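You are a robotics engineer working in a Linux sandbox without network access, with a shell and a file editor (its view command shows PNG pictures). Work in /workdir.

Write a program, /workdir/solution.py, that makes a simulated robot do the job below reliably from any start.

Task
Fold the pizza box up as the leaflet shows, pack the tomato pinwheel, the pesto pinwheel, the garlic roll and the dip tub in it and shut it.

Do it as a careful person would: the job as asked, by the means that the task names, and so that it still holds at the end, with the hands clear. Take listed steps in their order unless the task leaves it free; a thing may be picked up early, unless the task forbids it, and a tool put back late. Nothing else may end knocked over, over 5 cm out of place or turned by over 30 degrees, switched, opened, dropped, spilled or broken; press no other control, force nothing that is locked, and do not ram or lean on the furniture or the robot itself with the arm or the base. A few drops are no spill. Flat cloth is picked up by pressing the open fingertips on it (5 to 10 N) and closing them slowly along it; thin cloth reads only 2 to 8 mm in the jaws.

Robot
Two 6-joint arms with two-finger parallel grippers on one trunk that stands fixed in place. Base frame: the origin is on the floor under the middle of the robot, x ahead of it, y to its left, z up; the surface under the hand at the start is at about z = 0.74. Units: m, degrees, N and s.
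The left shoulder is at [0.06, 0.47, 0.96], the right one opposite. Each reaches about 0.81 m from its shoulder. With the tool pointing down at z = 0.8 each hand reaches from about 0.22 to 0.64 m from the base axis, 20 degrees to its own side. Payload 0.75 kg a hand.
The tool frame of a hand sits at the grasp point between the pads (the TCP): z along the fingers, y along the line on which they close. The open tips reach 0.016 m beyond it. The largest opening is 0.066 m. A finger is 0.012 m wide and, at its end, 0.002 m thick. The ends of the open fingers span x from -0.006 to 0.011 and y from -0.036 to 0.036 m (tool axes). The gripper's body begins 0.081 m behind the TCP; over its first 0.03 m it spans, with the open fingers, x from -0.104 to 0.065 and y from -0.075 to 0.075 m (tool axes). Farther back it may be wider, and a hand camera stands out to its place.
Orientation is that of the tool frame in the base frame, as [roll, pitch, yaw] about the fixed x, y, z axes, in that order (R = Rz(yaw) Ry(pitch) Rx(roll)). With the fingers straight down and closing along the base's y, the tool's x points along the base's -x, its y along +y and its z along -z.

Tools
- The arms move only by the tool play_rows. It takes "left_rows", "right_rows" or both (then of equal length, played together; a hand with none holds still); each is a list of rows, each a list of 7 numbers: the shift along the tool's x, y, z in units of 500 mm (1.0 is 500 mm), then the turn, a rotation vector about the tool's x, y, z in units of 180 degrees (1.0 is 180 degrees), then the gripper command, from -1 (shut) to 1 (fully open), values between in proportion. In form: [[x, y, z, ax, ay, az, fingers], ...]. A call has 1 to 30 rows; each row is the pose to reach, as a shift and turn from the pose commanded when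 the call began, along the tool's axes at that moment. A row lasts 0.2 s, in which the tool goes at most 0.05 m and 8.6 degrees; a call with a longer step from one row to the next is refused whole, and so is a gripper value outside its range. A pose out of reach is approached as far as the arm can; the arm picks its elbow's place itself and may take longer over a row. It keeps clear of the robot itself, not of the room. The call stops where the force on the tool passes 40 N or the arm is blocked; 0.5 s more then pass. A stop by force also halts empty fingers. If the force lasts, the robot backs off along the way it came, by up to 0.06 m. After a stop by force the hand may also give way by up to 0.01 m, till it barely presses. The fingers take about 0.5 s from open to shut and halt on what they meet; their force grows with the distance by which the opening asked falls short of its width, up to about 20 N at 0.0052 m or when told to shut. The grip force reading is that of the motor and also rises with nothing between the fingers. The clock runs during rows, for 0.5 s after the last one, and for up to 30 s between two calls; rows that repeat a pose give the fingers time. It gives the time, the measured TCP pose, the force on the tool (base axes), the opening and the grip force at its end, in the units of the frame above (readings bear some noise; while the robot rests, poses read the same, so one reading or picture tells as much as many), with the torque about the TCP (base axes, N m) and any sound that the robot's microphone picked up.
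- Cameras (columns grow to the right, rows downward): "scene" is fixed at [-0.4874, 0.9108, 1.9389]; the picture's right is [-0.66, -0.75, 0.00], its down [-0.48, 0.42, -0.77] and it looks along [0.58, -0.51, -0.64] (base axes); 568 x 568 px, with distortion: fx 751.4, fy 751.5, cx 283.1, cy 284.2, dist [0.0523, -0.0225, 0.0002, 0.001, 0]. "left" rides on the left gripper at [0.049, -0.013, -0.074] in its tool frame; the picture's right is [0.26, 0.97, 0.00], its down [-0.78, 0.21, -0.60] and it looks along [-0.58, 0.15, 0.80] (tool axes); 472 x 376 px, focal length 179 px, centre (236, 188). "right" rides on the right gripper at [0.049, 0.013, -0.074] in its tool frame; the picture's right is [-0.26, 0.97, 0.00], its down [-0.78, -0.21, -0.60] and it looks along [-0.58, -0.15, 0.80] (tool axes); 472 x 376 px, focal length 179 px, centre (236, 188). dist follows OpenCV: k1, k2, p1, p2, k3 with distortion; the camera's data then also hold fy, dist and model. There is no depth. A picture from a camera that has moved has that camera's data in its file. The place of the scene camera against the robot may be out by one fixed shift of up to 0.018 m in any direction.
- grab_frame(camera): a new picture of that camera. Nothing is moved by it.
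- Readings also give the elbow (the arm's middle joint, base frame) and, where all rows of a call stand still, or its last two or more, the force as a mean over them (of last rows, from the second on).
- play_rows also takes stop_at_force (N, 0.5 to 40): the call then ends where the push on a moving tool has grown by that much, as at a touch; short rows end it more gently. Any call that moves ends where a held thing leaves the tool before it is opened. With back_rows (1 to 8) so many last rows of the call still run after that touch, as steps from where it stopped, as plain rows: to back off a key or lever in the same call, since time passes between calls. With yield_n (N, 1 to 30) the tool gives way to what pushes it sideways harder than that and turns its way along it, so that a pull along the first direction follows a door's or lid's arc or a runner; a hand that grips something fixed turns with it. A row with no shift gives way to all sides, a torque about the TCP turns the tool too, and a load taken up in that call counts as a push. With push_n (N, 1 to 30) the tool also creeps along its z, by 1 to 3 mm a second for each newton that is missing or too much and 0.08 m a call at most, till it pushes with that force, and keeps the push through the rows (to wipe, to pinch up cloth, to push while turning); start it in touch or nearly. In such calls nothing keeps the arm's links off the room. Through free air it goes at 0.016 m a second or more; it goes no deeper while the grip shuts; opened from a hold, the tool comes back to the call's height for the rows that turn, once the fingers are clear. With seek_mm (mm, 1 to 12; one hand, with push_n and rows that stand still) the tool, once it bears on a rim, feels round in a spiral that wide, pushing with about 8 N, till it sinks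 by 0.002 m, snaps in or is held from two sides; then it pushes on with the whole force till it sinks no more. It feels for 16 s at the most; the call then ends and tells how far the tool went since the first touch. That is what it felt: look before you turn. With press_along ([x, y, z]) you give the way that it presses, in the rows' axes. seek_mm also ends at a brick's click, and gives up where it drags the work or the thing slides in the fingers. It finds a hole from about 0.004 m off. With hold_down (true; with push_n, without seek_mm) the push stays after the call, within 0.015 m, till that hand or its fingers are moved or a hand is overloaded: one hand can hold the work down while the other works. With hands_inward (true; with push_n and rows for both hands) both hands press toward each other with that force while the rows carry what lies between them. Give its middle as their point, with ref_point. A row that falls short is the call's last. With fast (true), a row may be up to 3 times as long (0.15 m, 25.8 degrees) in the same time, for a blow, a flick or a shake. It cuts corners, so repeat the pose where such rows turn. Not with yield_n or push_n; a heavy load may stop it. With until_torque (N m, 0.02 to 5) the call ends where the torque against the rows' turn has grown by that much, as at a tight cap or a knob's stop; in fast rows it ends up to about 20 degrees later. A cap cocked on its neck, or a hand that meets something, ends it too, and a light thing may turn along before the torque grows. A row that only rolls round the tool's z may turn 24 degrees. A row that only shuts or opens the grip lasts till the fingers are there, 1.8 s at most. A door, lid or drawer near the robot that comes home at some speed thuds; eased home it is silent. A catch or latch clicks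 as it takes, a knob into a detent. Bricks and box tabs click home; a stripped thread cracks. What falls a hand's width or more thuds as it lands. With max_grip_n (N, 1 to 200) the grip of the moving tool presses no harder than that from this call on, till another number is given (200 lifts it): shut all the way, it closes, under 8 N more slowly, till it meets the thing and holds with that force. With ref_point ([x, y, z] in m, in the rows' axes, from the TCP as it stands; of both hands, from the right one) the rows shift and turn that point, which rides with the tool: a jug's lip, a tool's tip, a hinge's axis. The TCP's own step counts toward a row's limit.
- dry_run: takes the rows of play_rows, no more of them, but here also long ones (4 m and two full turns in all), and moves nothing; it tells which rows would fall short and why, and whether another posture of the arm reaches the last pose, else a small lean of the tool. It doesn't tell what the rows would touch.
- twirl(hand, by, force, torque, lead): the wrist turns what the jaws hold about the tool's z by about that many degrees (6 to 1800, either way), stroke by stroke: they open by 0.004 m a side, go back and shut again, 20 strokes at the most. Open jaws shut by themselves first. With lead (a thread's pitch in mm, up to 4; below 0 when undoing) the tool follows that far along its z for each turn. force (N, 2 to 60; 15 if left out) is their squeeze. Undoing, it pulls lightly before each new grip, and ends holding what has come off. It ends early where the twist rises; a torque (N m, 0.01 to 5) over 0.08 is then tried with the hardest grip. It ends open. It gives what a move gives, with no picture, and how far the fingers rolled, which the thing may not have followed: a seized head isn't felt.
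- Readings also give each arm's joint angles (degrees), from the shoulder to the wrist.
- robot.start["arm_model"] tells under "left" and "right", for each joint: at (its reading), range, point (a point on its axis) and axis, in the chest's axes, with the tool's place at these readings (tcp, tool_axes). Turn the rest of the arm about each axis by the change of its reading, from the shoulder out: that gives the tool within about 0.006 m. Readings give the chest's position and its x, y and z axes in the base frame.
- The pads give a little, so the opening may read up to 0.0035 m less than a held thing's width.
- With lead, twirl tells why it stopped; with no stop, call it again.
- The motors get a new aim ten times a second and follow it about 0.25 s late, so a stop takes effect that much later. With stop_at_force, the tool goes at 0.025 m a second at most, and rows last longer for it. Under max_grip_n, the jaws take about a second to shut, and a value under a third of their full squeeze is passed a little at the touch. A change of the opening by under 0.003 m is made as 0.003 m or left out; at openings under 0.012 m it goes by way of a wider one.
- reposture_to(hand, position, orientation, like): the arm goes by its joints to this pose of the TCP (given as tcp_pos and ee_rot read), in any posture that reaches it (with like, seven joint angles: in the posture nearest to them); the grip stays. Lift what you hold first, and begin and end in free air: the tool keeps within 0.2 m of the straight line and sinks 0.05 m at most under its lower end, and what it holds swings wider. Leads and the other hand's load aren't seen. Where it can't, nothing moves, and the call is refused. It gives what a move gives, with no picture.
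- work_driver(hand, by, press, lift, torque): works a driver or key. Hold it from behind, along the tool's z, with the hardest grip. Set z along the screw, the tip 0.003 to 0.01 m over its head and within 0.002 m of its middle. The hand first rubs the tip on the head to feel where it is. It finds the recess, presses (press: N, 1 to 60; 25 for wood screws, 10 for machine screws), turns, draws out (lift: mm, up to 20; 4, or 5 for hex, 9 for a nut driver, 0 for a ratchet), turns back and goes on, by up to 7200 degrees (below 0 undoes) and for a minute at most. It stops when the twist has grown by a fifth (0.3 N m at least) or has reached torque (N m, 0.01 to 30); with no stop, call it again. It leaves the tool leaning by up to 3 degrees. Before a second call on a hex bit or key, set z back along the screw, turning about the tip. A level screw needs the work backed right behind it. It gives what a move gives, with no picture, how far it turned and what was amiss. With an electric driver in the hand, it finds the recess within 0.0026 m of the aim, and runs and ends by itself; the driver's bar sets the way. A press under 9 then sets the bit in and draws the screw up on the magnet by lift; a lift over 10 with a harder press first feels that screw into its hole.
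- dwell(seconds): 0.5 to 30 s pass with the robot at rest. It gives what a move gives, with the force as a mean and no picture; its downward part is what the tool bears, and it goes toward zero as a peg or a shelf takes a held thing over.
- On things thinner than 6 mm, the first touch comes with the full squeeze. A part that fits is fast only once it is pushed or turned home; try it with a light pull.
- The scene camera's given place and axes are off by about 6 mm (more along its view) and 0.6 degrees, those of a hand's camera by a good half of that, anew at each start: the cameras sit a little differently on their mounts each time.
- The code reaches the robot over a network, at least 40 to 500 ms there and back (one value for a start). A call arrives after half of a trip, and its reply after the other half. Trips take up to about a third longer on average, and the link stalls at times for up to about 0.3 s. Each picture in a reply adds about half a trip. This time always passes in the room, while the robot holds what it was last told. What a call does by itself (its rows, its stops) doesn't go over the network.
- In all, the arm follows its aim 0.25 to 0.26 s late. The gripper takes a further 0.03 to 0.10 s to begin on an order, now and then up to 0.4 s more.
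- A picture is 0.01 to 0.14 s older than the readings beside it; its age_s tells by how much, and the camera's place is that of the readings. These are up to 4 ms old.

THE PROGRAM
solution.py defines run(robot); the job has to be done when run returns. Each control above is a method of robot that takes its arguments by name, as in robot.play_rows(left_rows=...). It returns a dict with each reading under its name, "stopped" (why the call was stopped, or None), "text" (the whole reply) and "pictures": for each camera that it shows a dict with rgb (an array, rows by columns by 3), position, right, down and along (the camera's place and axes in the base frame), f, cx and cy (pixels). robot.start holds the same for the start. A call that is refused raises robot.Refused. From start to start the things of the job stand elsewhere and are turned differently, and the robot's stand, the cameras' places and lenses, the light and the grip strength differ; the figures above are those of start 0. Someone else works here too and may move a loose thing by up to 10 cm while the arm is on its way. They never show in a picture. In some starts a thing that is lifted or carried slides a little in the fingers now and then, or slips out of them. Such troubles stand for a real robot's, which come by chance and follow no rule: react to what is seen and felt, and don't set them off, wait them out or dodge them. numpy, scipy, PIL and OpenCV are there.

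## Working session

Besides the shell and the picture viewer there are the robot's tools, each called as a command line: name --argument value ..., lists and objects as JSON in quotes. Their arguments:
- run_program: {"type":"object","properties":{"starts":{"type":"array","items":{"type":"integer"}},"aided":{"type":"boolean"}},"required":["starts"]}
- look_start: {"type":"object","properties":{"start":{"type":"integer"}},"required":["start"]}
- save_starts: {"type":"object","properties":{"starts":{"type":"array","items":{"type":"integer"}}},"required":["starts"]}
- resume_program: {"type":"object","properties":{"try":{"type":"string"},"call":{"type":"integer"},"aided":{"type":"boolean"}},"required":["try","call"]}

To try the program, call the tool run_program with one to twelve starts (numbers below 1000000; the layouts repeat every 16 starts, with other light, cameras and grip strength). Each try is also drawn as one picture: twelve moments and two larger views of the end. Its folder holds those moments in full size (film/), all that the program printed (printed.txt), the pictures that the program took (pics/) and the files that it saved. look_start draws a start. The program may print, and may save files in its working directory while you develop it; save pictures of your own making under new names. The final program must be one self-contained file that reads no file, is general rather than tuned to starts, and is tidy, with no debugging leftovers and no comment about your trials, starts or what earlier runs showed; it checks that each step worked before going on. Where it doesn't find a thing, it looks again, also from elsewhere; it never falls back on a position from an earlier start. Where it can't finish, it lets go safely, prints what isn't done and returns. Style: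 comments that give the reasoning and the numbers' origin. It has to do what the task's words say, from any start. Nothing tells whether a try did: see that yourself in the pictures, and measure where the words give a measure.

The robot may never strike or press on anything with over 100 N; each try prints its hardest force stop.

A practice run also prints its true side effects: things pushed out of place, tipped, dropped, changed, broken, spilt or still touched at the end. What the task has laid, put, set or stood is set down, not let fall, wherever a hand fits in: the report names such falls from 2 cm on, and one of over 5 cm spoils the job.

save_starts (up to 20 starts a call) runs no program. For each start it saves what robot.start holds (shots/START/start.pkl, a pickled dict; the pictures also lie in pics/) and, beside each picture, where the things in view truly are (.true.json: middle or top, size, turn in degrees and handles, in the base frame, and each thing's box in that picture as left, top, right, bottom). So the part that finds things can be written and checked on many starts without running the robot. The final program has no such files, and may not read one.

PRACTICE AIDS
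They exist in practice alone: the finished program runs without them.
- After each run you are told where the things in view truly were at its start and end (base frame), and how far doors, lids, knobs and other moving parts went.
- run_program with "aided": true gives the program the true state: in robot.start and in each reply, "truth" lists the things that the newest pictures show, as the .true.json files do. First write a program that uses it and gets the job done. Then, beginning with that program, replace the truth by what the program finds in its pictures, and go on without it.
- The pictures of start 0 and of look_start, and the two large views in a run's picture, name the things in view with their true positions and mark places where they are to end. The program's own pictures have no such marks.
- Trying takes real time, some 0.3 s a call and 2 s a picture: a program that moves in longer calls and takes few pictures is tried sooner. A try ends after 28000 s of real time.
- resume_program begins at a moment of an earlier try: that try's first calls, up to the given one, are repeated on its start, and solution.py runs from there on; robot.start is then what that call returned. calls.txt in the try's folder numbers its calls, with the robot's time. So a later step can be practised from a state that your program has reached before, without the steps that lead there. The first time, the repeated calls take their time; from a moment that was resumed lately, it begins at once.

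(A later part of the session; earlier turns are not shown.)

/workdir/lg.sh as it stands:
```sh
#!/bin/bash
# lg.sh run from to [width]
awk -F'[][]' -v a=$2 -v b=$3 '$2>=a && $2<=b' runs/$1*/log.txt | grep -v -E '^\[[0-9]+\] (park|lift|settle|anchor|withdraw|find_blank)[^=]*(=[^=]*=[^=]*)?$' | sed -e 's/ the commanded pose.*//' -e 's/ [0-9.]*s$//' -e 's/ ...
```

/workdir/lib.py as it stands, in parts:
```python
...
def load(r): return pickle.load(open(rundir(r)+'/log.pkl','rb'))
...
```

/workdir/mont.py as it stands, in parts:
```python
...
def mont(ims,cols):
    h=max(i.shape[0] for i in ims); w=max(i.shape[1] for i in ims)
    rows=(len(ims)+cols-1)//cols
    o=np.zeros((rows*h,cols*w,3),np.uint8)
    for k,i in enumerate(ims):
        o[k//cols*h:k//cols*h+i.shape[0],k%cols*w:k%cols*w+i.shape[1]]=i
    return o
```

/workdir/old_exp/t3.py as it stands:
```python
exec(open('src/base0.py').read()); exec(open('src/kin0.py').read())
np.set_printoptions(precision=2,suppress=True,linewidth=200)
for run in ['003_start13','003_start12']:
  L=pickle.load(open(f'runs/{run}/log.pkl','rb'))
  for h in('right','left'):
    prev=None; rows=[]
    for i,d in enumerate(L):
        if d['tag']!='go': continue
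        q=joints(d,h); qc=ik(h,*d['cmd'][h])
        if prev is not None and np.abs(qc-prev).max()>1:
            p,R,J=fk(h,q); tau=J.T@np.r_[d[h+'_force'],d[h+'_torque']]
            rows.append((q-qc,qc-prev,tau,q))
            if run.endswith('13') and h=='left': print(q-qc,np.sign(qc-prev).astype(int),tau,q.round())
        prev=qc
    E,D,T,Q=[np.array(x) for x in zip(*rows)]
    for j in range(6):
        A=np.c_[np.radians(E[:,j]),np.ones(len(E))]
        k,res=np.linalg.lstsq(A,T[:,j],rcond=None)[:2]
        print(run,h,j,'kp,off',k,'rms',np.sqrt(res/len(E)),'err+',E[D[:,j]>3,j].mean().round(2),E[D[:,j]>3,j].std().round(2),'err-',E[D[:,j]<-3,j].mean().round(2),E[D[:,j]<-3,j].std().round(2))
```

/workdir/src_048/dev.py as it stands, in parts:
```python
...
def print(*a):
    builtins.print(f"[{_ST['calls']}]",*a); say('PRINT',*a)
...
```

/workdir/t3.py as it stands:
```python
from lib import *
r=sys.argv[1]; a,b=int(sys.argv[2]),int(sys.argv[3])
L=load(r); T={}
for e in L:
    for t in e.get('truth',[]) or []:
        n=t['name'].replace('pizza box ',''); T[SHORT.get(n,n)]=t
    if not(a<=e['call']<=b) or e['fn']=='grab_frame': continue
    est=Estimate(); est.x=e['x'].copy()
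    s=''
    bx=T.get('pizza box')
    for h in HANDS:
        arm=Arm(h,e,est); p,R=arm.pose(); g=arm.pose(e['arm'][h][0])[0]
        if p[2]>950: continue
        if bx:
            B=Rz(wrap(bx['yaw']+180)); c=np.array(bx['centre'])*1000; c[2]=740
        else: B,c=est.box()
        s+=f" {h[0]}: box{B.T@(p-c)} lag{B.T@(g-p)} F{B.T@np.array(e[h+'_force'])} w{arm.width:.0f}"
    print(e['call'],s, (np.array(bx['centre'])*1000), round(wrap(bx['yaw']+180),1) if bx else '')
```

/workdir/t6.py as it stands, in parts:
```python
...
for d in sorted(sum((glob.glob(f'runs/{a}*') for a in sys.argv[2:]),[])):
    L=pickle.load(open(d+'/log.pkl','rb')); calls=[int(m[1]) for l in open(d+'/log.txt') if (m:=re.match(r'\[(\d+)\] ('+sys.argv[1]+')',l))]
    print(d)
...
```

run_program --starts '[40,41,42,43,44,45,46,47]' --aided true

```text
start 40: the program ran to its end; ended at 953 s after 402 calls; force stops 0; side effects: none; picture: runs/059_start40/film.png
truly, at the start (base frame, m): pizza box middle [0.45, -0.045, 0.741], turned 150.0 degrees; tomato pinwheel middle [0.393, 0.277, 0.764], turned -64.0 degrees; pizza box inside top [0.449, -0.047, 0.743], turned 150.0 degrees; pesto pinwheel middle [0.457, 0.337, 0.764], turned 66.0 degrees; garlic roll middle [0.513, 0.269, 0.767], turned -94.0 degrees; dip tub middle [0.575, 0.329, 0.767], turned -94.0 degrees; pizza box right side middle [0.358, 0.009, 0.741], turned to 0.0 degrees (shut 90.0, open 0.0); pizza box right back ear middle [0.302, -0.087, 0.741], turned to 0.0 degrees (shut 90.0, open 0.0); pizza box back wall middle [0.393, -0.142, 0.741], turned to -0.0 degrees (shut 90.0, open 0.0); pizza box right front ear middle [0.415, 0.106, 0.741], turned to -0.0 degrees (shut 90.0, open 0.0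); pizza box front wall middle [0.507, 0.051, 0.741], turned to -0.0 degrees (shut 90.0, open 0.0); serving board middle [0.483, 0.303, 0.746], turned -94.0 degrees; pizza box right lid wing middle [0.255, -0.187, 0.741], turned to 0.0 degrees (shut 90.0, open 0.0); pizza box wall top middle [0.521, 0.076, 0.741], turned to -0.0 degrees (shut 90.0, open 0.0); pizza box left side middle [0.542, -0.099, 0.741], turned to -0.0 degrees (shut 90.0, open 0.0); pizza box lid middle [0.34, -0.233, 0.741], turned to 0.0 degrees (shut 90.0, open 0.0)
truly, at the end (base frame, m): pizza box middle [0.394, -0.02, 0.741], turned -175.0 degrees; pizza box inside top [0.394, -0.022, 0.743], turned -175.0 degrees; serving board middle [0.483, 0.303, 0.746], turned -94.0 degrees; pizza box right back ear middle [0.348, -0.107, 0.767], turned to 91.7 degrees (shut 90.0, open 0.0); pizza box back wall middle [0.402, -0.108, 0.767], turned to 87.7 degrees (shut 90.0, open 0.0); pizza box wall top middle [0.387, 0.063, 0.791], turned to 90.7 degrees (shut 90.0, open 0.0); pizza box front wall middle [0.387, 0.066, 0.767], turned to 89.4 degrees (shut 90.0, open 0.0); pizza box lid flap middle [0.388, 0.055, 0.772], turned to 87.8 degrees (shut 90.0, open 0.0); pizza box lid middle [0.395, -0.027, 0.792], turned to 91.9 degrees (shut 90.0, open 0.0); pizza box right lid wing middle [0.321, -0.03, 0.773], turned to 98.6 degrees (shut 90.0, open 0.0); pizza box right side middle [0.313, -0.027, 0.767], turned to 89.4 degrees (shut 90.0, open 0.0)
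truly, parts that move: pizza box right side turns from 90 (shut) to 0 (open) degrees: 0 at the start, -2.4 to 142 on the way, 89.4 at the end; pizza box right back ear turns from 90 (shut) to 0 (open) degrees: 0 at the start, -15 to 172 on the way, 91.7 at the end; pizza box back wall turns from 90 (shut) to 0 (open) degrees: -0 at the start, -0.6 to 90.6 on the way, 87.7 at the end; pizza box right front ear turns from 90 (shut) to 0 (open) degrees: -0 at the start, -15 to 156.3 on the way, 89.6 at the end; pizza box front wall turns from 90 (shut) to 0 (open) degrees: -0 at the start, -0 to 90.9 on the way, 89.4 at the end; pizza box right lid wing turns from 90 (shut) to 0 (open) degrees: 0 at the start, 0 to 172 on the way, 98.6 at the end; pizza box wall top turns from 90 (shut) to 0 (open) degrees: -0 at the start, -0 to 97.8 on the way, 90.7 at the end; pizza box left side turns from 90 (shut) to 0 (open) degrees: -0 at the start, -0 to 140.2 on the way, 89.4 at the end
[402] The box is folded, packed and shut.

start 41: the program ran to its end; ended at 799 s after 391 calls; force stops 0; side effects: none; picture: runs/059_start41/film.png
truly, at the start (base frame, m): pizza box middle [0.394, -0.04, 0.741], turned 166.0 degrees; tomato pinwheel middle [0.487, 0.24, 0.764], turned -57.0 degrees; pizza box inside top [0.393, -0.042, 0.743], turned 166.0 degrees; pesto pinwheel middle [0.543, 0.307, 0.764], turned 73.0 degrees; garlic roll middle [0.607, 0.247, 0.767], turned -87.0 degrees; dip tub middle [0.661, 0.314, 0.767], turned -87.0 degrees; pizza box right side middle [0.29, -0.014, 0.741], turned to -0.0 degrees (shut 90.0, open 0.0); pizza box front wall middle [0.421, 0.068, 0.741], turned to -0.0 degrees (shut 90.0, open 0.0); pizza box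 right front ear middle [0.318, 0.095, 0.741], turned to -0.0 degrees (shut 90.0, open 0.0); pizza box back wall middle [0.366, -0.148, 0.741], turned to -0.0 degrees (shut 90.0, open 0.0); pizza box right back ear middle [0.263, -0.122, 0.741], turned to 0.0 degrees (shut 90.0, open 0.0); pizza box wall top middle [0.428, 0.096, 0.741], turned to -0.0 degrees (shut 90.0, open 0.0); pizza box left side middle [0.497, -0.066, 0.741], turned to -0.0 degrees (shut 90.0, open 0.0); pizza box inner wall middle [0.435, 0.123, 0.741], turned to -0.0 degrees (shut 90.0, open 0.0); pizza box left front ear middle [0.524, 0.043, 0.741], turned to -0.0 degrees (shut 90.0, open 0.0); pizza box left back ear middle [0.469, -0.174, 0.741], turned to 0.0 degrees (shut 90.0, open 0.0)
truly, at the end (base frame, m): pizza box middle [0.396, -0.021, 0.741], turned -176.0 degrees; pizza box inside top [0.396, -0.023, 0.743], turned -176.0 degrees; pizza box right back ear middle [0.348, -0.108, 0.767], turned to 90.1 degrees (shut 90.0, open 0.0); serving board middle [0.573, 0.277, 0.746], turned -87.0 degrees; pizza box back wall middle [0.402, -0.108, 0.767], turned to 87.6 degrees (shut 90.0, open 0.0); pizza box wall top middle [0.389, 0.062, 0.792], turned to 89.7 degrees (shut 90.0, open 0.0); pizza box front wall middle [0.389, 0.066, 0.767], turned to 89.4 degrees (shut 90.0, open 0.0); pizza box lid flap middle [0.39, 0.054, 0.771], turned to 87.2 degrees (shut 90.0, open 0.0); pizza box lid middle [0.396, -0.028, 0.791], turned to 92.4 degrees (shut 90.0, open 0.0); pizza box right lid wing middle [0.321, -0.03, 0.772], turned to 96.4 degrees (shut 90.0, open 0.0); pizza box right side middle [0.314, -0.027, 0.767], turned to 89.4 degrees (shut 90.0, open 0.0)
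truly, parts that move: pizza box right side turns from 90 (shut) to 0 (open) degrees: -0 at the start, -4.8 to 143.3 on the way, 89.4 at the end; pizza box front wall turns from 90 (shut) to 0 (open) degrees: -0 at the start, -0 to 91.3 on the way, 89.4 at the end; pizza box right front ear turns from 90 (shut) to 0 (open) degrees: -0 at the start, -18.1 to 155 on the way, 89.6 at the end; pizza box back wall turns from 90 (shut) to 0 (open) degrees: -0 at the start, -1 to 90.6 on the way, 87.6 at the end; pizza box right back ear turns from 90 (shut) to 0 (open) degrees: 0 at the start, -18.1 to 172 on the way, 90.1 at the end; pizza box wall top turns from 90 (shut) to 0 (open) degrees: -0 at the start, -0 to 98.1 on the way, 89.7 at the end; pizza box left side turns from 90 (shut) to 0 (open) degrees: -0 at the start, -0 to 139.4 on the way, 89.5 at the end; pizza box inner wall turns from 90 (shut) to 0 (open) degrees: -0 at the start, -0 to 109.4 on the way, 89.5 at the end
[391] The box is folded, packed and shut.

start 42: the program ran to its end; ended at 1115 s after 535 calls; force stops 1, the hardest at 40 N; side effects: none; picture: runs/059_start42/film.png
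truly, at the start (base frame, m): pizza box middle [0.412, -0.052, 0.741], turned -162.0 degrees; tomato pinwheel middle [0.396, 0.335, 0.764], turned -83.0 degrees; pizza box inside top [0.412, -0.053, 0.743], turned -162.0 degrees; pesto pinwheel middle [0.476, 0.371, 0.764], turned 47.0 degrees; garlic roll middle [0.507, 0.289, 0.767], turned -113.0 degrees; dip tub middle [0.585, 0.325, 0.767], turned -113.0 degrees; serving board middle [0.49, 0.33, 0.746], turned -113.0 degrees; pizza box right front ear middle [0.276, 0.023, 0.741], turned to -0.0 degrees (shut 90.0, open 0.0); pizza box right side middle [0.31, -0.084, 0.741], turned to 0.0 degrees (shut 90.0, open 0.0); pizza box front wall middle [0.378, 0.055, 0.741], turned to -0.0 degrees (shut 90.0, open 0.0); pizza box wall top middle [0.369, 0.082, 0.741], turned to -0.0 degrees (shut 90.0, open 0.0); pizza box inner wall middle [0.361, 0.108, 0.741], turned to 0.0 degrees (shut 90.0, open 0.0); pizza box right back ear middle [0.344, -0.19, 0.741], turned to 0.0 degrees (shut 90.0, open 0.0); pizza box back wall middle [0.446, -0.158, 0.741], turned to -0.0 degrees (shut 90.0, open 0.0); pizza box left front ear middle [0.479, 0.088, 0.741], turned to -0.0 degrees (shut 90.0, open 0.0); pizza box left side middle [0.513, -0.019, 0.741], turned to 0.0 degrees (shut 90.0, open 0.0)
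truly, at the end (base frame, m): pizza box middle [0.376, -0.037, 0.741], turned -177.0 degrees; tomato pinwheel middle [0.411, -0.048, 0.755], turned -87.0 degrees; pizza box inside top [0.376, -0.039, 0.743], turned -177.0 degrees; pesto pinwheel middle [0.345, -0.053, 0.755], turned 4.0 degrees; garlic roll middle [0.406, 0.009, 0.758], turned -128.0 degrees; dip tub middle [0.347, -0.002, 0.758], turned -139.0 degrees; pizza box lid flap middle [0.381, -0.149, 0.924], turned to 67.0 degrees (shut 90.0, open 0.0); pizza box lid middle [0.382, -0.17, 0.835], turned to 77.4 degrees (shut 90.0, open 0.0); pizza box right lid wing middle [0.307, -0.155, 0.838], turned to 97.2 degrees (shut 90.0, open 0.0); serving board middle [0.49, 0.33, 0.746], turned -113.0 degrees; pizza box left lid wing middle [0.458, -0.147, 0.838], turned to 91.2 degrees (shut 90.0, open 0.0); pizza box back wall middle [0.381, -0.148, 0.748], turned to 14.0 degrees (shut 90.0, open 0.0); pizza box right back ear middle [0.325, -0.117, 0.767], turned to 103.5 degrees (shut 90.0, open 0.0); pizza box left back ear middle [0.434, -0.111, 0.767], turned to 103.5 degrees (shut 90.0, open 0.0); pizza box wall top middle [0.371, 0.046, 0.792], turned to 82.3 degrees (shut 90.0, open 0.0); pizza box front wall middle [0.371, 0.049, 0.767], turned to 89.5 degrees (shut 90.0, open 0.0)
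truly, parts that move: pizza box right front ear turns from 90 (shut) to 0 (open) degrees: -0 at the start, -16.6 to 156.2 on the way, 89.6 at the end; pizza box right side turns from 90 (shut) to 0 (open) degrees: 0 at the start, -4.3 to 142.4 on the way, 88.8 at the end; pizza box front wall turns from 90 (shut) to 0 (open) degrees: -0 at the start, -0 to 90.7 on the way, 89.5 at the end; pizza box wall top turns from 90 (shut) to 0 (open) degrees: -0 at the start, -0 to 97.6 on the way, 82.3 at the end; pizza box inner wall turns from 90 (shut) to 0 (open) degrees: 0 at the start, 0 to 113.6 on the way, 96.8 at the end; pizza box right back ear turns from 90 (shut) to 0 (open) degrees: 0 at the start, -16.5 to 172 on the way, 103.5 at the end; pizza box back wall turns from 90 (shut) to 0 (open) degrees: -0 at the start, -1.9 to 36.7 on the way, 14 at the end; pizza box left front ear turns from 90 (shut) to 0 (open) degrees: -0 at the start, -11.5 to 141.4 on the way, 89.6 at the end
[413] shutting the lid: the flap doesn't go in
[480] shutting the lid: the flap doesn't go in
[501] shutting the lid: stopped in row 13 (right hand): the force on the tool passed its limit at 40 N (the readings are from after the stop); the commanded pose is now the measured one
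[531] shutting the lid: the box has been moved
[535] Not done: shutting the lid

start 43: the program ran to its end; ended at 830 s after 401 calls; force stops 0; side effects: none; picture: runs/059_start43/film.png
truly, at the start (base frame, m): pizza box middle [0.499, -0.012, 0.741], turned 167.0 degrees; tomato pinwheel middle [0.391, 0.284, 0.764], turned -73.0 degrees; pizza box inside top [0.498, -0.014, 0.743], turned 167.0 degrees; pesto pinwheel middle [0.464, 0.333, 0.764], turned 57.0 degrees; garlic roll middle [0.508, 0.257, 0.767], turned -103.0 degrees; dip tub middle [0.579, 0.307, 0.767], turned -103.0 degrees; pizza box right back ear middle [0.371, -0.098, 0.741], turned to 0.0 degrees (shut 90.0, open 0.0); pizza box right side middle [0.395, 0.011, 0.741], turned to 0.0 degrees (shut 90.0, open 0.0); pizza box right lid wing middle [0.356, -0.207, 0.741], turned to 0.0 degrees (shut 90.0, open 0.0); pizza box right front ear middle [0.419, 0.121, 0.741], turned to -0.0 degrees (shut 90.0, open 0.0); pizza box back wall middle [0.474, -0.121, 0.741], turned to -0.0 degrees (shut 90.0, open 0.0); serving board middle [0.484, 0.296, 0.746], turned -103.0 degrees; pizza box lid middle [0.451, -0.225, 0.741], turned to 0.0 degrees (shut 90.0, open 0.0); pizza box front wall middle [0.523, 0.097, 0.741], turned to -0.0 degrees (shut 90.0, open 0.0); pizza box wall top middle [0.529, 0.125, 0.741], turned to -0.0 degrees (shut 90.0, open 0.0); pizza box inner wall middle [0.535, 0.152, 0.741], turned to 0.0 degrees (shut 90.0, open 0.0)
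truly, at the end (base frame, m): pizza box middle [0.392, -0.016, 0.741], turned -174.0 degrees; pizza box inside top [0.393, -0.017, 0.743], turned -174.0 degrees; serving board middle [0.484, 0.296, 0.746], turned -103.0 degrees; pizza box right back ear middle [0.347, -0.104, 0.767], turned to 89.4 degrees (shut 90.0, open 0.0); pizza box back wall middle [0.401, -0.103, 0.767], turned to 87.5 degrees (shut 90.0, open 0.0); pizza box wall top middle [0.384, 0.067, 0.792], turned to 89.5 degrees (shut 90.0, open 0.0); pizza box front wall middle [0.384, 0.071, 0.767], turned to 89.4 degrees (shut 90.0, open 0.0); pizza box inner wall middle [0.385, 0.064, 0.767], turned to 89.6 degrees (shut 90.0, open 0.0); pizza box lid flap middle [0.385, 0.059, 0.771], turned to 87.3 degrees (shut 90.0, open 0.0); pizza box lid middle [0.393, -0.023, 0.792], turned to 92.4 degrees (shut 90.0, open 0.0); pizza box right lid wing middle [0.318, -0.027, 0.772], turned to 96.4 degrees (shut 90.0, open 0.0); pizza box right side middle [0.311, -0.024, 0.767], turned to 89.4 degrees (shut 90.0, open 0.0)
truly, parts that move: pizza box right back ear turns from 90 (shut) to 0 (open) degrees: 0 at the start, -15.3 to 172 on the way, 89.4 at the end; pizza box right side turns from 90 (shut) to 0 (open) degrees: 0 at the start, -4.8 to 142.3 on the way, 89.4 at the end; pizza box right lid wing turns from 90 (shut) to 0 (open) degrees: 0 at the start, 0 to 172 on the way, 96.4 at the end; pizza box right front ear turns from 90 (shut) to 0 (open) degrees: -0 at the start, -15.4 to 154.9 on the way, 89.6 at the end; pizza box back wall turns from 90 (shut) to 0 (open) degrees: -0 at the start, -1.3 to 90.6 on the way, 87.5 at the end; pizza box lid turns from 90 (shut) to 0 (open) degrees: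 0 at the start, -1.7 to 92.4 on the way, 92.4 at the end; pizza box front wall turns from 90 (shut) to 0 (open) degrees: -0 at the start, -0 to 91.3 on the way, 89.4 at the end; pizza box wall top turns from 90 (shut) to 0 (open) degrees: -0 at the start, -0 to 94.9 on the way, 89.5 at the end
[401] The box is folded, packed and shut.

start 44: the program ran to its end; ended at 918 s after 392 calls; force stops 0; side effects: none; picture: runs/059_start44/film.png
truly, at the start (base frame, m): pizza box middle [0.436, -0.01, 0.741], turned 170.0 degrees; tomato pinwheel middle [0.328, 0.251, 0.764], turned -59.0 degrees; pizza box inside top [0.436, -0.012, 0.743], turned 170.0 degrees; pesto pinwheel middle [0.387, 0.316, 0.764], turned 71.0 degrees; garlic roll middle [0.448, 0.253, 0.767], turned -89.0 degrees; dip tub middle [0.505, 0.317, 0.767], turned -89.0 degrees; pizza box right side middle [0.331, 0.009, 0.741], turned to 0.0 degrees (shut 90.0, open 0.0); pizza box right back ear middle [0.312, -0.101, 0.741], turned to 0.0 degrees (shut 90.0, open 0.0); pizza box right front ear middle [0.351, 0.119, 0.741], turned to -0.0 degrees (shut 90.0, open 0.0); pizza box back wall middle [0.416, -0.12, 0.741], turned to -0.0 degrees (shut 90.0, open 0.0); pizza box front wall middle [0.456, 0.1, 0.741], turned to -0.0 degrees (shut 90.0, open 0.0); pizza box wall top middle [0.461, 0.128, 0.741], turned to -0.0 degrees (shut 90.0, open 0.0); pizza box left side middle [0.541, -0.029, 0.741], turned to 0.0 degrees (shut 90.0, open 0.0); pizza box inner wall middle [0.465, 0.155, 0.741], turned to 0.0 degrees (shut 90.0, open 0.0); pizza box right lid wing middle [0.302, -0.211, 0.741], turned to 0.0 degrees (shut 90.0, open 0.0); pizza box left back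 ear middle [0.521, -0.138, 0.741], turned to 0.0 degrees (shut 90.0, open 0.0)
truly, at the end (base frame, m): pizza box middle [0.394, -0.025, 0.741], turned -176.0 degrees; pizza box inside top [0.395, -0.027, 0.743], turned -176.0 degrees; serving board middle [0.415, 0.284, 0.746], turned -89.0 degrees; pizza box right back ear middle [0.347, -0.111, 0.767], turned to 91.9 degrees (shut 90.0, open 0.0); pizza box back wall middle [0.401, -0.112, 0.767], turned to 87.6 degrees (shut 90.0, open 0.0); pizza box wall top middle [0.388, 0.058, 0.791], turned to 90.6 degrees (shut 90.0, open 0.0); pizza box front wall middle [0.388, 0.062, 0.767], turned to 89.4 degrees (shut 90.0, open 0.0); pizza box lid flap middle [0.389, 0.05, 0.774], turned to 88.2 degrees (shut 90.0, open 0.0); pizza box inner wall middle [0.388, 0.055, 0.767], turned to 88.6 degrees (shut 90.0, open 0.0); pizza box lid middle [0.395, -0.032, 0.793], turned to 91.4 degrees (shut 90.0, open 0.0); pizza box right lid wing middle [0.321, -0.034, 0.774], turned to 98.1 degrees (shut 90.0, open 0.0); pizza box right side middle [0.313, -0.031, 0.767], turned to 89.4 degrees (shut 90.0, open 0.0)
truly, parts that move: pizza box right side turns from 90 (shut) to 0 (open) degrees: 0 at the start, -6 to 144.6 on the way, 89.4 at the end; pizza box right back ear turns from 90 (shut) to 0 (open) degrees: 0 at the start, -21.6 to 172 on the way, 91.9 at the end; pizza box right front ear turns from 90 (shut) to 0 (open) degrees: -0 at the start, -21.6 to 156 on the way, 89.6 at the end; pizza box back wall turns from 90 (shut) to 0 (open) degrees: -0 at the start, -0.8 to 90.6 on the way, 87.6 at the end; pizza box front wall turns from 90 (shut) to 0 (open) degrees: -0 at the start, -0 to 90.9 on the way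, 89.4 at the end; pizza box wall top turns from 90 (shut) to 0 (open) degrees: -0 at the start, -0.1 to 97.8 on the way, 90.6 at the end; pizza box left side turns from 90 (shut) to 0 (open) degrees: 0 at the start, 0 to 138.4 on the way, 89.5 at the end; pizza box inner wall turns from 90 (shut) to 0 (open) degrees: 0 at the start, 0 to 107.6 on the way, 88.6 at the end
[392] The box is folded, packed and shut.

start 45: the program ran to its end; ended at 791 s after 379 calls; force stops 0; side effects: none; picture: runs/059_start45/film.png
truly, at the start (base frame, m): pizza box middle [0.416, -0.017, 0.741], turned -172.0 degrees; tomato pinwheel middle [0.354, 0.251, 0.764], turned -53.0 degrees; pizza box inside top [0.416, -0.019, 0.743], turned -172.0 degrees; pesto pinwheel middle [0.406, 0.321, 0.764], turned 77.0 degrees; garlic roll middle [0.473, 0.264, 0.767], turned -83.0 degrees; dip tub middle [0.523, 0.335, 0.767], turned -83.0 degrees; pizza box right side middle [0.31, -0.032, 0.741], turned to 0.0 degrees (shut 90.0, open 0.0); serving board middle [0.437, 0.293, 0.746], turned -83.0 degrees; pizza box right back ear middle [0.327, -0.142, 0.741], turned to 0.0 degrees (shut 90.0, open 0.0); pizza box back wall middle [0.432, -0.127, 0.741], turned to -0.0 degrees (shut 90.0, open 0.0); pizza box right front ear middle [0.294, 0.079, 0.741], turned to -0.0 degrees (shut 90.0, open 0.0); pizza box front wall middle [0.399, 0.094, 0.741], turned to -0.0 degrees (shut 90.0, open 0.0); pizza box wall top middle [0.395, 0.122, 0.741], turned to -0.0 degrees (shut 90.0, open 0.0); pizza box left side middle [0.521, -0.001, 0.741], turned to 0.0 degrees (shut 90.0, open 0.0); pizza box inner wall middle [0.391, 0.149, 0.741], turned to 0.0 degrees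 (shut 90.0, open 0.0); pizza box left back ear middle [0.537, -0.111, 0.741], turned to 0.0 degrees (shut 90.0, open 0.0)
truly, at the end (base frame, m): pizza box middle [0.391, -0.026, 0.741], turned -176.0 degrees; pizza box inside top [0.392, -0.027, 0.743], turned -176.0 degrees; serving board middle [0.437, 0.293, 0.746], turned -83.0 degrees; pizza box right back ear middle [0.344, -0.113, 0.767], turned to 89.4 degrees (shut 90.0, open 0.0); pizza box back wall middle [0.398, -0.113, 0.767], turned to 87.7 degrees (shut 90.0, open 0.0); pizza box wall top middle [0.385, 0.058, 0.792], turned to 88.4 degrees (shut 90.0, open 0.0); pizza box front wall middle [0.385, 0.061, 0.767], turned to 89.4 degrees (shut 90.0, open 0.0); pizza box lid flap middle [0.386, 0.049, 0.77], turned to 87.0 degrees (shut 90.0, open 0.0); pizza box lid middle [0.392, -0.033, 0.791], turned to 92.7 degrees (shut 90.0, open 0.0); pizza box right lid wing middle [0.317, -0.035, 0.772], turned to 96.9 degrees (shut 90.0, open 0.0); pizza box right side middle [0.31, -0.032, 0.767], turned to 89.3 degrees (shut 90.0, open 0.0)
truly, parts that move: pizza box right side turns from 90 (shut) to 0 (open) degrees: 0 at the start, -5.3 to 143.8 on the way, 89.3 at the end; pizza box right back ear turns from 90 (shut) to 0 (open) degrees: 0 at the start, -20.6 to 172 on the way, 89.4 at the end; pizza box back wall turns from 90 (shut) to 0 (open) degrees: -0 at the start, -0.9 to 90.6 on the way, 87.7 at the end; pizza box right front ear turns from 90 (shut) to 0 (open) degrees: -0 at the start, -20.6 to 156.8 on the way, 89.6 at the end; pizza box front wall turns from 90 (shut) to 0 (open) degrees: -0 at the start, -0 to 90.7 on the way, 89.4 at the end; pizza box wall top turns from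 90 (shut) to 0 (open) degrees: -0 at the start, -0 to 97.7 on the way, 88.4 at the end; pizza box left side turns from 90 (shut) to 0 (open) degrees: 0 at the start, 0 to 141.4 on the way, 89.4 at the end; pizza box inner wall turns from 90 (shut) to 0 (open) degrees: 0 at the start, 0 to 110.7 on the way, 90.8 at the end
[379] The box is folded, packed and shut.

start 46: the program ran to its end; ended at 955 s after 465 calls; force stops 0; side effects: none; picture: runs/059_start46/film.png
truly, at the start (base frame, m): pizza box middle [0.425, -0.042, 0.741], turned -159.0 degrees; tomato pinwheel middle [0.379, 0.229, 0.764], turned -60.0 degrees; pizza box inside top [0.426, -0.044, 0.743], turned -159.0 degrees; pesto pinwheel middle [0.439, 0.294, 0.764], turned 70.0 degrees; garlic roll middle [0.499, 0.23, 0.767], turned -90.0 degrees; dip tub middle [0.557, 0.295, 0.767], turned -90.0 degrees; serving board middle [0.467, 0.262, 0.746], turned -90.0 degrees; pizza box right front ear middle [0.286, 0.025, 0.741], turned to -0.0 degrees (shut 90.0, open 0.0); pizza box right side middle [0.325, -0.08, 0.741], turned to -0.0 degrees (shut 90.0, open 0.0); pizza box front wall middle [0.385, 0.062, 0.741], turned to -0.0 degrees (shut 90.0, open 0.0); pizza box wall top middle [0.375, 0.089, 0.741], turned to -0.0 degrees (shut 90.0, open 0.0); pizza box inner wall middle [0.366, 0.115, 0.741], turned to 0.0 degrees (shut 90.0, open 0.0); pizza box right back ear middle [0.364, -0.184, 0.741], turned to 0.0 degrees (shut 90.0, open 0.0); pizza box back wall middle [0.464, -0.147, 0.741], turned to -0.0 degrees (shut 90.0, open 0.0); pizza box left front ear middle [0.485, 0.101, 0.741], turned to -0.0 degrees (shut 90.0, open 0.0); pizza box left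 side middle [0.525, -0.005, 0.741], turned to 0.0 degrees (shut 90.0, open 0.0)
truly, at the end (base frame, m): pizza box middle [0.396, -0.028, 0.741], turned -176.0 degrees; pizza box inside top [0.396, -0.03, 0.743], turned -176.0 degrees; serving board middle [0.467, 0.262, 0.746], turned -90.0 degrees; pizza box right back ear middle [0.348, -0.115, 0.767], turned to 90.0 degrees (shut 90.0, open 0.0); pizza box back wall middle [0.402, -0.116, 0.767], turned to 87.5 degrees (shut 90.0, open 0.0); pizza box wall top middle [0.39, 0.055, 0.792], turned to 88.9 degrees (shut 90.0, open 0.0); pizza box front wall middle [0.389, 0.058, 0.767], turned to 89.4 degrees (shut 90.0, open 0.0); pizza box lid flap middle [0.39, 0.047, 0.773], turned to 87.9 degrees (shut 90.0, open 0.0); pizza box lid middle [0.396, -0.035, 0.793], turned to 91.6 degrees (shut 90.0, open 0.0); pizza box right lid wing middle [0.322, -0.037, 0.773], turned to 96.9 degrees (shut 90.0, open 0.0); pizza box right side middle [0.314, -0.034, 0.767], turned to 89.4 degrees (shut 90.0, open 0.0)
truly, parts that move: pizza box right front ear turns from 90 (shut) to 0 (open) degrees: -0 at the start, -22.1 to 156.3 on the way, 89.6 at the end; pizza box right side turns from 90 (shut) to 0 (open) degrees: -0 at the start, -3.3 to 144.4 on the way, 89.4 at the end; pizza box front wall turns from 90 (shut) to 0 (open) degrees: -0 at the start, -0 to 90.8 on the way, 89.4 at the end; pizza box wall top turns from 90 (shut) to 0 (open) degrees: -0 at the start, -0 to 97.2 on the way, 88.9 at the end; pizza box inner wall turns from 90 (shut) to 0 (open) degrees: 0 at the start, 0 to 109.7 on the way, 90.2 at the end; pizza box right back ear turns from 90 (shut) to 0 (open) degrees: 0 at the start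, -22.1 to 172 on the way, 90 at the end; pizza box back wall turns from 90 (shut) to 0 (open) degrees: -0 at the start, -0.9 to 90.6 on the way, 87.5 at the end; pizza box left front ear turns from 90 (shut) to 0 (open) degrees: -0 at the start, -10.6 to 146.3 on the way, 89.6 at the end
[45] finding the blank: the blank has been moved
[74] finding the blank: the blank's outline doesn't fit
[465] The box is folded, packed and shut.

start 47: the program ran to its end; ended at 983 s after 447 calls; force stops 0; side effects: none; picture: runs/059_start47/film.png
truly, at the start (base frame, m): pizza box middle [0.462, -0.059, 0.741], turned 172.0 degrees; tomato pinwheel middle [0.397, 0.281, 0.764], turned -74.0 degrees; pizza box inside top [0.461, -0.06, 0.743], turned 172.0 degrees; pesto pinwheel middle [0.471, 0.328, 0.764], turned 56.0 degrees; garlic roll middle [0.513, 0.251, 0.767], turned -104.0 degrees; dip tub middle [0.585, 0.299, 0.767], turned -104.0 degrees; pizza box right side middle [0.356, -0.044, 0.741], turned to 0.0 degrees (shut 90.0, open 0.0); pizza box right front ear middle [0.371, 0.067, 0.741], turned to -0.0 degrees (shut 90.0, open 0.0); serving board middle [0.49, 0.29, 0.746], turned -104.0 degrees; pizza box right back ear middle [0.341, -0.155, 0.741], turned to 0.0 degrees (shut 90.0, open 0.0); pizza box front wall middle [0.476, 0.052, 0.741], turned to -0.0 degrees (shut 90.0, open 0.0); pizza box wall top middle [0.48, 0.08, 0.741], turned to -0.0 degrees (shut 90.0, open 0.0); pizza box inner wall middle [0.484, 0.108, 0.741], turned to 0.0 degrees (shut 90.0, open 0.0); pizza box back wall middle [0.447, -0.169, 0.741], turned to -0.0 degrees (shut 90.0, open 0.0); pizza box right lid wing middle [0.337, -0.265, 0.741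], turned to 0.0 degrees (shut 90.0, open 0.0); pizza box left side middle [0.567, -0.073, 0.741], turned to 0.0 degrees (shut 90.0, open 0.0)
truly, at the end (base frame, m): pizza box middle [0.403, -0.024, 0.741], turned -177.0 degrees; pizza box inside top [0.404, -0.026, 0.743], turned -177.0 degrees; serving board middle [0.49, 0.29, 0.746], turned -104.0 degrees; pizza box right back ear middle [0.355, -0.11, 0.767], turned to 91.2 degrees (shut 90.0, open 0.0); pizza box back wall middle [0.409, -0.112, 0.767], turned to 87.6 degrees (shut 90.0, open 0.0); pizza box wall top middle [0.398, 0.059, 0.792], turned to 88.2 degrees (shut 90.0, open 0.0); pizza box front wall middle [0.398, 0.062, 0.767], turned to 89.4 degrees (shut 90.0, open 0.0); pizza box inner wall middle [0.399, 0.055, 0.767], turned to 91.0 degrees (shut 90.0, open 0.0); pizza box lid flap middle [0.399, 0.051, 0.774], turned to 88.1 degrees (shut 90.0, open 0.0); pizza box lid middle [0.404, -0.031, 0.793], turned to 91.5 degrees (shut 90.0, open 0.0); pizza box right lid wing middle [0.329, -0.032, 0.774], turned to 97.1 degrees (shut 90.0, open 0.0); pizza box right side middle [0.322, -0.029, 0.767], turned to 89.4 degrees (shut 90.0, open 0.0)
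truly, parts that move: pizza box right side turns from 90 (shut) to 0 (open) degrees: 0 at the start, -7.2 to 145.7 on the way, 89.4 at the end; pizza box right front ear turns from 90 (shut) to 0 (open) degrees: -0 at the start, -25.2 to 156.3 on the way, 89.6 at the end; pizza box right back ear turns from 90 (shut) to 0 (open) degrees: 0 at the start, -25.2 to 172 on the way, 91.2 at the end; pizza box front wall turns from 90 (shut) to 0 (open) degrees: -0 at the start, -0 to 91.2 on the way, 89.4 at the end; pizza box wall top turns from 90 (shut) to 0 (open) degrees: -0 at the start, -0 to 97.5 on the way, 88.2 at the end; pizza box inner wall turns from 90 (shut) to 0 (open) degrees: 0 at the start, 0 to 110.1 on the way, 91 at the end; pizza box back wall turns from 90 (shut) to 0 (open) degrees: -0 at the start, -1.3 to 90.6 on the way, 87.6 at the end; pizza box right lid wing turns from 90 (shut) to 0 (open) degrees: 0 at the start, 0 to 172 on the way, 97.1 at the end
[45] finding the blank: the blank has been moved
[447] The box is folded, packed and shut.
```

```bash
cd /workdir; grep '== done' runs/059_start42/log.txt | cut -c1-170; ./lg.sh 059_start42 195 260 150 | grep -v 'F=[0-9]*  $'
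```

```text
[45] == done finding the blank t 94.5 
[89] == done the far side t 172.0 far=77
[119] == done the near side t 228.4 far=77 near=78 nfe=-3 nbe=-3
[138] == done the near back ear t 284.5 far=84 near=77 nfe=-3 nbe=93
[152] == done the far back ear t 328.4 far=77 fbe=93 near=77 nfe=-3 nbe=93
[167] == done the near front ear t 360.3 far=84 fbe=93 near=78 nfe=83 nbe=93
[175] == done the far front ear t 383.9 far=83 ffe=77 fbe=93 near=78 nfe=83 nbe=93
[191] == done raising the front wall t 418.8 front=42 far=88 ffe=85 fbe=93 near=77 nfe=83 nbe=93
[217] == done locking the front wall t 479.6 front=89 top=92 inner=87 far=90 ffe=90 fbe=93 near=89 nfe=90 nbe=93
[236] == done floating the lid t 516.5 front=89 top=90 inner=89 far=90 ffe=90 fbe=93 near=89 nfe=90 nbe=93
[257] == done the near wing t 562.5 front=89 top=90 inner=89 back=8 far=90 ffe=90 fbe=93 near=89 nfe=90 nbe=93 nw=97
[284] == done the far wing t 621.7 front=89 top=88 inner=91 back=8 far=90 ffe=90 fbe=93 fw=91 near=89 nfe=90 nbe=92 nw=97
[303] == done the flap t 654.8 front=89 top=88 inner=91 back=8 flap=67 far=90 ffe=90 fbe=93 fw=91 near=89 nfe=90 nbe=92 nw=97
[319] == done packing the tomato pinwheel t 687.6 front=89 top=88 inner=91 back=8 flap=67 far=90 ffe=90 fbe=93 fw=91 near=89 nfe=90 nbe=92 nw=97
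[330] == done packing the pesto pinwheel t 713.2 front=89 top=88 inner=91 back=8 flap=67 far=90 ffe=90 fbe=93 fw=91 near=89 nfe=90 nbe=77 nw=97
[341] == done packing the garlic roll t 738.1 front=89 top=88 inner=91 back=8 flap=67 far=90 ffe=90 fbe=93 fw=91 near=89 nfe=90 nbe=77 nw=97
[352] == done packing the dip tub t 768.1 front=89 top=88 inner=91 back=8 flap=67 far=90 ffe=90 fbe=93 fw=91 near=89 nfe=90 nbe=77 nw=97
[196]    survey est [383.7 -85.7  14.9] err [-2.3 -1.7 -0.1] ffe=79/86 near=74/77 nfe=76/83
[198] roll_front<lock_front l30 w=65.8 F=10 nfe=86 front=77 ffe=89 
[199] roll_front<lock_front l14 w=66.0 F=15 pizza=[387,-86,741,16] nfe=106 near=88 front=91 top=80 inner=11 ffe=94 
[200] roll_front<lock_front l9 w=45.1 F=14 nfe=93 near=90 top=98 inner=21 ffe=90 
[201] roll_front<lock_front l4 w=30.1 F=17 inner=48 
[202] seat_tabs<lock_front l10 w=8.6 F=5 nfe=90 top=72 inner=108 
[203] seat_tabs<lock_front l8 w=10.3 F=16 top=65 inner=114 
[204] seat_tabs<lock_front l7 w=8.4 F=22 top=79 inner=101 
[205] seat_tabs<lock_front l6 w=8.6 F=6 pizza=[387,-84,746,15] !! None ['heard: click, click'] click, click
[207] seat_tabs<lock_front l9 w=9.0 F=17 top=82 inner=99 
[211]    survey est [383.6 -85.8  14.9] err [-2.4 -1.8 -0.1] inner=94/98 far=86/90 ffe=79/90 near=74/89 nfe=76/90
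[213] lock_front l13 w=0.0 F=22 top=92 inner=87 
[215] carry<lock_front r8 w=1.8 F=10 pizza=[425,-27,744,1] 
[217] == done locking the front wall t 479.6 front=89 top=92 inner=87 far=90 ffe=90 fbe=93 near=89 nfe=90 nbe=93
[221]    survey est [422.4 -29.7   0.2] err [-2.6 -3.7 -0.8] 
[223] carry<float_lid l14 w=8.6 F=11 pizza=[441,55,743,-2] 
[227]    survey est [438.8  50.8  -3. ] err [-2.2 -5.2 -1. ] 
[228] pitch<float_lid l4 w=8.6 F=11 pizza=[440,57,751,-3] 
[230] pitch<float_lid l4 w=8.6 F=9 pizza=[440,59,741,-2] 
[231] float_lid r21 w=66.0 F=6 lid=14 
[232] float_lid r27 w=65.8 F=5 lid=-1 
[236]    survey est [437.4  53.4  -3.1] err [-2.6 -4.6 -0.1] back=10/0
[236] == done floating the lid t 516.5 front=89 top=90 inner=89 far=90 ffe=90 fbe=93 near=89 nfe=90 nbe=93
[237] lid_flap l22 w=66.0 F=12 back=10 
[240]    survey est [437.3  53.6  -3.1] err [-2.7 -4.4 -0.1] 
[243] pin<lid_flap r10 w=0.0 F=17 pizza=[442,59,753,-2] nw=17 
[244] crease<lid_flap l16 w=66.0 F=20 r16 w=0.0 F=16 nw=87 
[246] crease<lid_flap l9 w=66.0 F=17 r9 w=0.0 F=13 nw=132 
[247] settle<crease l2 w=66.0 F=11 nw=138 
[248] crease<lid_flap l9 w=65.8 F=20 r9 w=0.0 F=15 nw=172 
[251] crease<lid_flap l8 w=66.0 F=10 r8 w=0.0 F=19 nw=97 
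[253] lift<crease r9 w=0.0 F=6 pizza=[441,59,741,-2] 
[257]    survey est [438.5  54.9  -2.4] err [-2.5 -4.1 -0.4] 
[257] == done the near wing t 562.5 front=89 top=90 inner=89 back=8 far=90 ffe=90 fbe=93 near=89 nfe=90 nbe=93 nw=97
```

```bash
cd /workdir && ./lg.sh 059_start42 355 415 170 | grep -v 'F=[0-9]*  $'
```

```text
[356]    survey est [424.7  55.9 -12.6] err [-2.3 -4.1 -0.6] nbe=92/77
[358] carry<raise_lid l13 w=2.0 F=12 pizza=[399,-28,741,4] 
[363]    survey est [395.3 -32.9   4.3] err [-2.7 -3.9 -0.7] nbe=92/77
[365] raise_lid<shut r29 w=49.7 F=11 nbe=128 nw=107 lid=110 fw=105 fbe=132 
[366] raise_lid<shut r8 w=49.5 F=9 nbe=156 nw=111 lid=114 fbe=161 
[367] raise_lid<shut r19 w=64.2 F=5 back=15 nw=105 lid=126 fw=100 fbe=169 
[368] raise_lid<shut l17 w=15.8 F=10 nbe=165 
[369] tuck<<genexpr> r9 w=64.9 F=8 nbe=170 back=27 fbe=172 
[373]    survey est [393.7 -30.4   4.6] err [-2.3 -2.4  0.6] back=90/28 lid=70/126 fbe=93/172 fw=88/101 nbe=92/171 nw=95/104
[375] tuck<<genexpr> l6 w=49.7 F=3 r6 w=64.7 F=12 back=31 fw=104 
[376] tuck<<genexpr> l4 w=49.7 F=4 r4 w=64.7 F=13 fw=107 
[377] tuck<<genexpr> l3 w=49.7 F=10 r3 w=64.5 F=16 back=34 nw=110 fw=110 
[379] tuck<<genexpr> r9 w=64.0 F=22 nw=117 fw=116 
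[380] tuck<<genexpr> r12 w=64.5 F=10 top=85 inner=94 back=31 nw=104 fw=104 
[383]    survey est [394.4 -30.2   4.4] err [-3.6 -3.2  0.4] top=89/85 inner=89/94 back=8/30 lid=-0/126 flap=88/66 fbe=93/172 fw=88/104 nbe=92/172 nw=95/104
[384] tuck<<genexpr> r7 w=64.5 F=11 fw=101 
[388]    survey est [394.4 -28.4   4.2] err [-3.6 -2.4 -0.8] top=89/85 inner=89/94 back=90/29 lid=68/126 flap=50/66 fbe=93/172 fw=88/101 nbe=92/171 nw=95/103
[390] tuck<<genexpr> l6 w=49.7 F=3 r6 w=64.5 F=13 fw=104 
[391] tuck<<genexpr> l4 w=49.7 F=5 r4 w=64.5 F=14 pizza=[399,-24,741,5] back=34 nw=108 fw=108 
[392] tuck<<genexpr> l3 w=49.7 F=10 r3 w=64.2 F=16 
[393] tuck<<genexpr> l7 w=49.7 F=10 nw=112 fw=112 
[394] tuck<<genexpr> r9 w=63.8 F=23 pizza=[402,-20,741,5] nw=117 fw=117 
[395] tuck<<genexpr> r12 w=64.5 F=11 back=31 nw=103 fw=102 
[398]    survey est [395.  -27.4   4.4] err [-6.  -6.4 -0.6] top=89/84 inner=89/96 back=7/31 lid=0/126 flap=88/66 fbe=93/172 fw=88/102 nbe=92/172 nw=95/103
[403]    survey est [395.3 -30.7   4.3] err [ -6.7 -10.7  -0.7] top=89/83 inner=89/96 back=89/29 lid=64/126 flap=70/66 fbe=93/172 fw=88/100 nbe=92/172 nw=95/102
[406] tuck<<genexpr> l4 w=49.7 F=3 r4 w=64.7 F=15 
[407] tuck<<genexpr> l3 w=49.7 F=11 r3 w=64.5 F=17 back=34 nw=106 fw=106 
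[409] tuck<<genexpr> r9 w=64.0 F=22 nw=117 fw=117 
[410] tuck<<genexpr> r12 w=64.5 F=11 back=29 nw=103 fw=101 
[413]    survey est [402.2 -22.6   5.2] err [-2.8 -3.6  0.2] top=89/83 inner=89/96 back=10/29 lid=0/126 flap=88/66 fbe=93/172 fw=88/101 nbe=92/171 nw=95/103
[413] PRINT shutting the lid: the flap doesn't go in
[415] withdraw<withdraw r14 w=64.5 F=5 nbe=117 back=19 nw=100 lid=92 fw=97 fbe=123 
```

```bash
cd /workdir && awk -F'[][]' '$2>=318 && $2<=332' runs/059_start42/log.txt | cut -c1-190; OMP_NUM_THREADS=1 python3 t3.py 059_start42 324 330 | cut -c1-120; ls runs/059_start42/pics | awk -F_ '$1>=325 && $1<=358' | grep png; cat mont.py | head -20
```

```text
[318] pack l8 w=63.8 F=5  
[319] == done packing the tomato pinwheel t 687.6 front=89 top=88 inner=91 back=8 flap=67 far=90 ffe=90 fbe=93 fw=91 near=89 nfe=90 nbe=92 nw=97
[320] seek_food<pack l15 w=63.8 F=9  
[321]    food pesto pinwheel [478. 367. 752.] err [ 2. -4.]
[322] pack l9 w=63.8 F=8  
[323]    food pesto pinwheel [478. 367. 752.] err [ 2. -4.]
[324] pack l8 w=63.8 F=4  
[325] pack l4 w=52.4 F=4  
[326] pack l30 w=52.1 F=15 pesto=[389,30,823,0] 
[327] pack l12 w=52.4 F=6 pesto=[390,28,755,0] nbe=85 
[328] pack l2 w=61.2 F=3 nbe=78 
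[329] pack l8 w=64.2 F=6  
[330] == done packing the pesto pinwheel t 713.2 front=89 top=88 inner=91 back=8 flap=67 far=90 ffe=90 fbe=93 fw=91 near=89 nfe=90 nbe=77 nw=97
[331] seek_food<pack l15 w=64.2 F=9  
[332]    food garlic roll [507. 285. 752.] err [ 0. -4.]
324  l: box[-14.2 311.8  17. ] lag[ 0.2 -0.9  0. ] F[ 2.7 -1.3  1.9] w64 [427.  60. 741.] -12.0
325  l: box[-16.4 312.4  14.2] lag[ 2.4 -1.5  2.8] F[2.2 0.9 3.8] w52 [427.  60. 741.] -12.0
326  l: box[-34.2 -37.1  74.1] lag[ 0.4 -1.   0.9] F[-11.2   9.3  -0.6] w52 [427.  60. 741.] -12.0
327  l: box[-33.8 -38.8   6.1] lag[0.1 0.8 1.4] F[ 2.1 -0.7  5.9] w52 [427.  60. 741.] -12.0
328  l: box[-34.  -38.6   5.4] lag[0.2 0.5 2.1] F[-1.9  2.3  1.8] w61 [427.  60. 741.] -12.0
329  l: box[-33.9 -38.5  76.5] lag[ 0.1  0.4 -1.5] F[-1.   2.4 -5. ] w64 [427.  60. 741.] -12.0
333_scene.png
334_left.png
335_right.png
338_scene.png
339_left.png
340_right.png
342_left.png
344_left.png
351_left.png
353_left.png
355_left.png
import sys,cv2,numpy as np
def mont(ims,cols):
    h=max(i.shape[0] for i in ims); w=max(i.shape[1] for i in ims)
    rows=(len(ims)+cols-1)//cols
    o=np.zeros((rows*h,cols*w,3),np.uint8)
    for k,i in enumerate(ims):
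        o[k//cols*h:k//cols*h+i.shape[0],k%cols*w:k%cols*w+i.shape[1]]=i
    return o
```

```bash
cd /workdir && cat > pv.py <<'E'
"pv.py RUN call... : the program's pictures at these calls"
import sys,pickle,glob,cv2,numpy as np
from mont import mont
L={e['call']:e for e in pickle.load(open(glob.glob(f'runs/{sys.argv[1]}*')[0]+'/log.pkl','rb'))}
ims=[]
for c in map(int,sys.argv[2:]):
    e=L[c]
    if 'jpg' not in e: print(c,'no picture'); continue
    im=cv2.imdecode(e['jpg'],1)[...,::-1].copy()
    if im.shape[0]>500: im=cv2.resize(im[60:360,150:527],(472,376))
    cv2.putText(im,str(c),(5,20),0,0.7,(0,255,255),2); ims.append(im)
cv2.imwrite('v/pv.png',mont(ims,min(3,len(ims))))
E
python3 pv.py 059_start42 319 330 352 354 381 383
```

```text
(no output)
```

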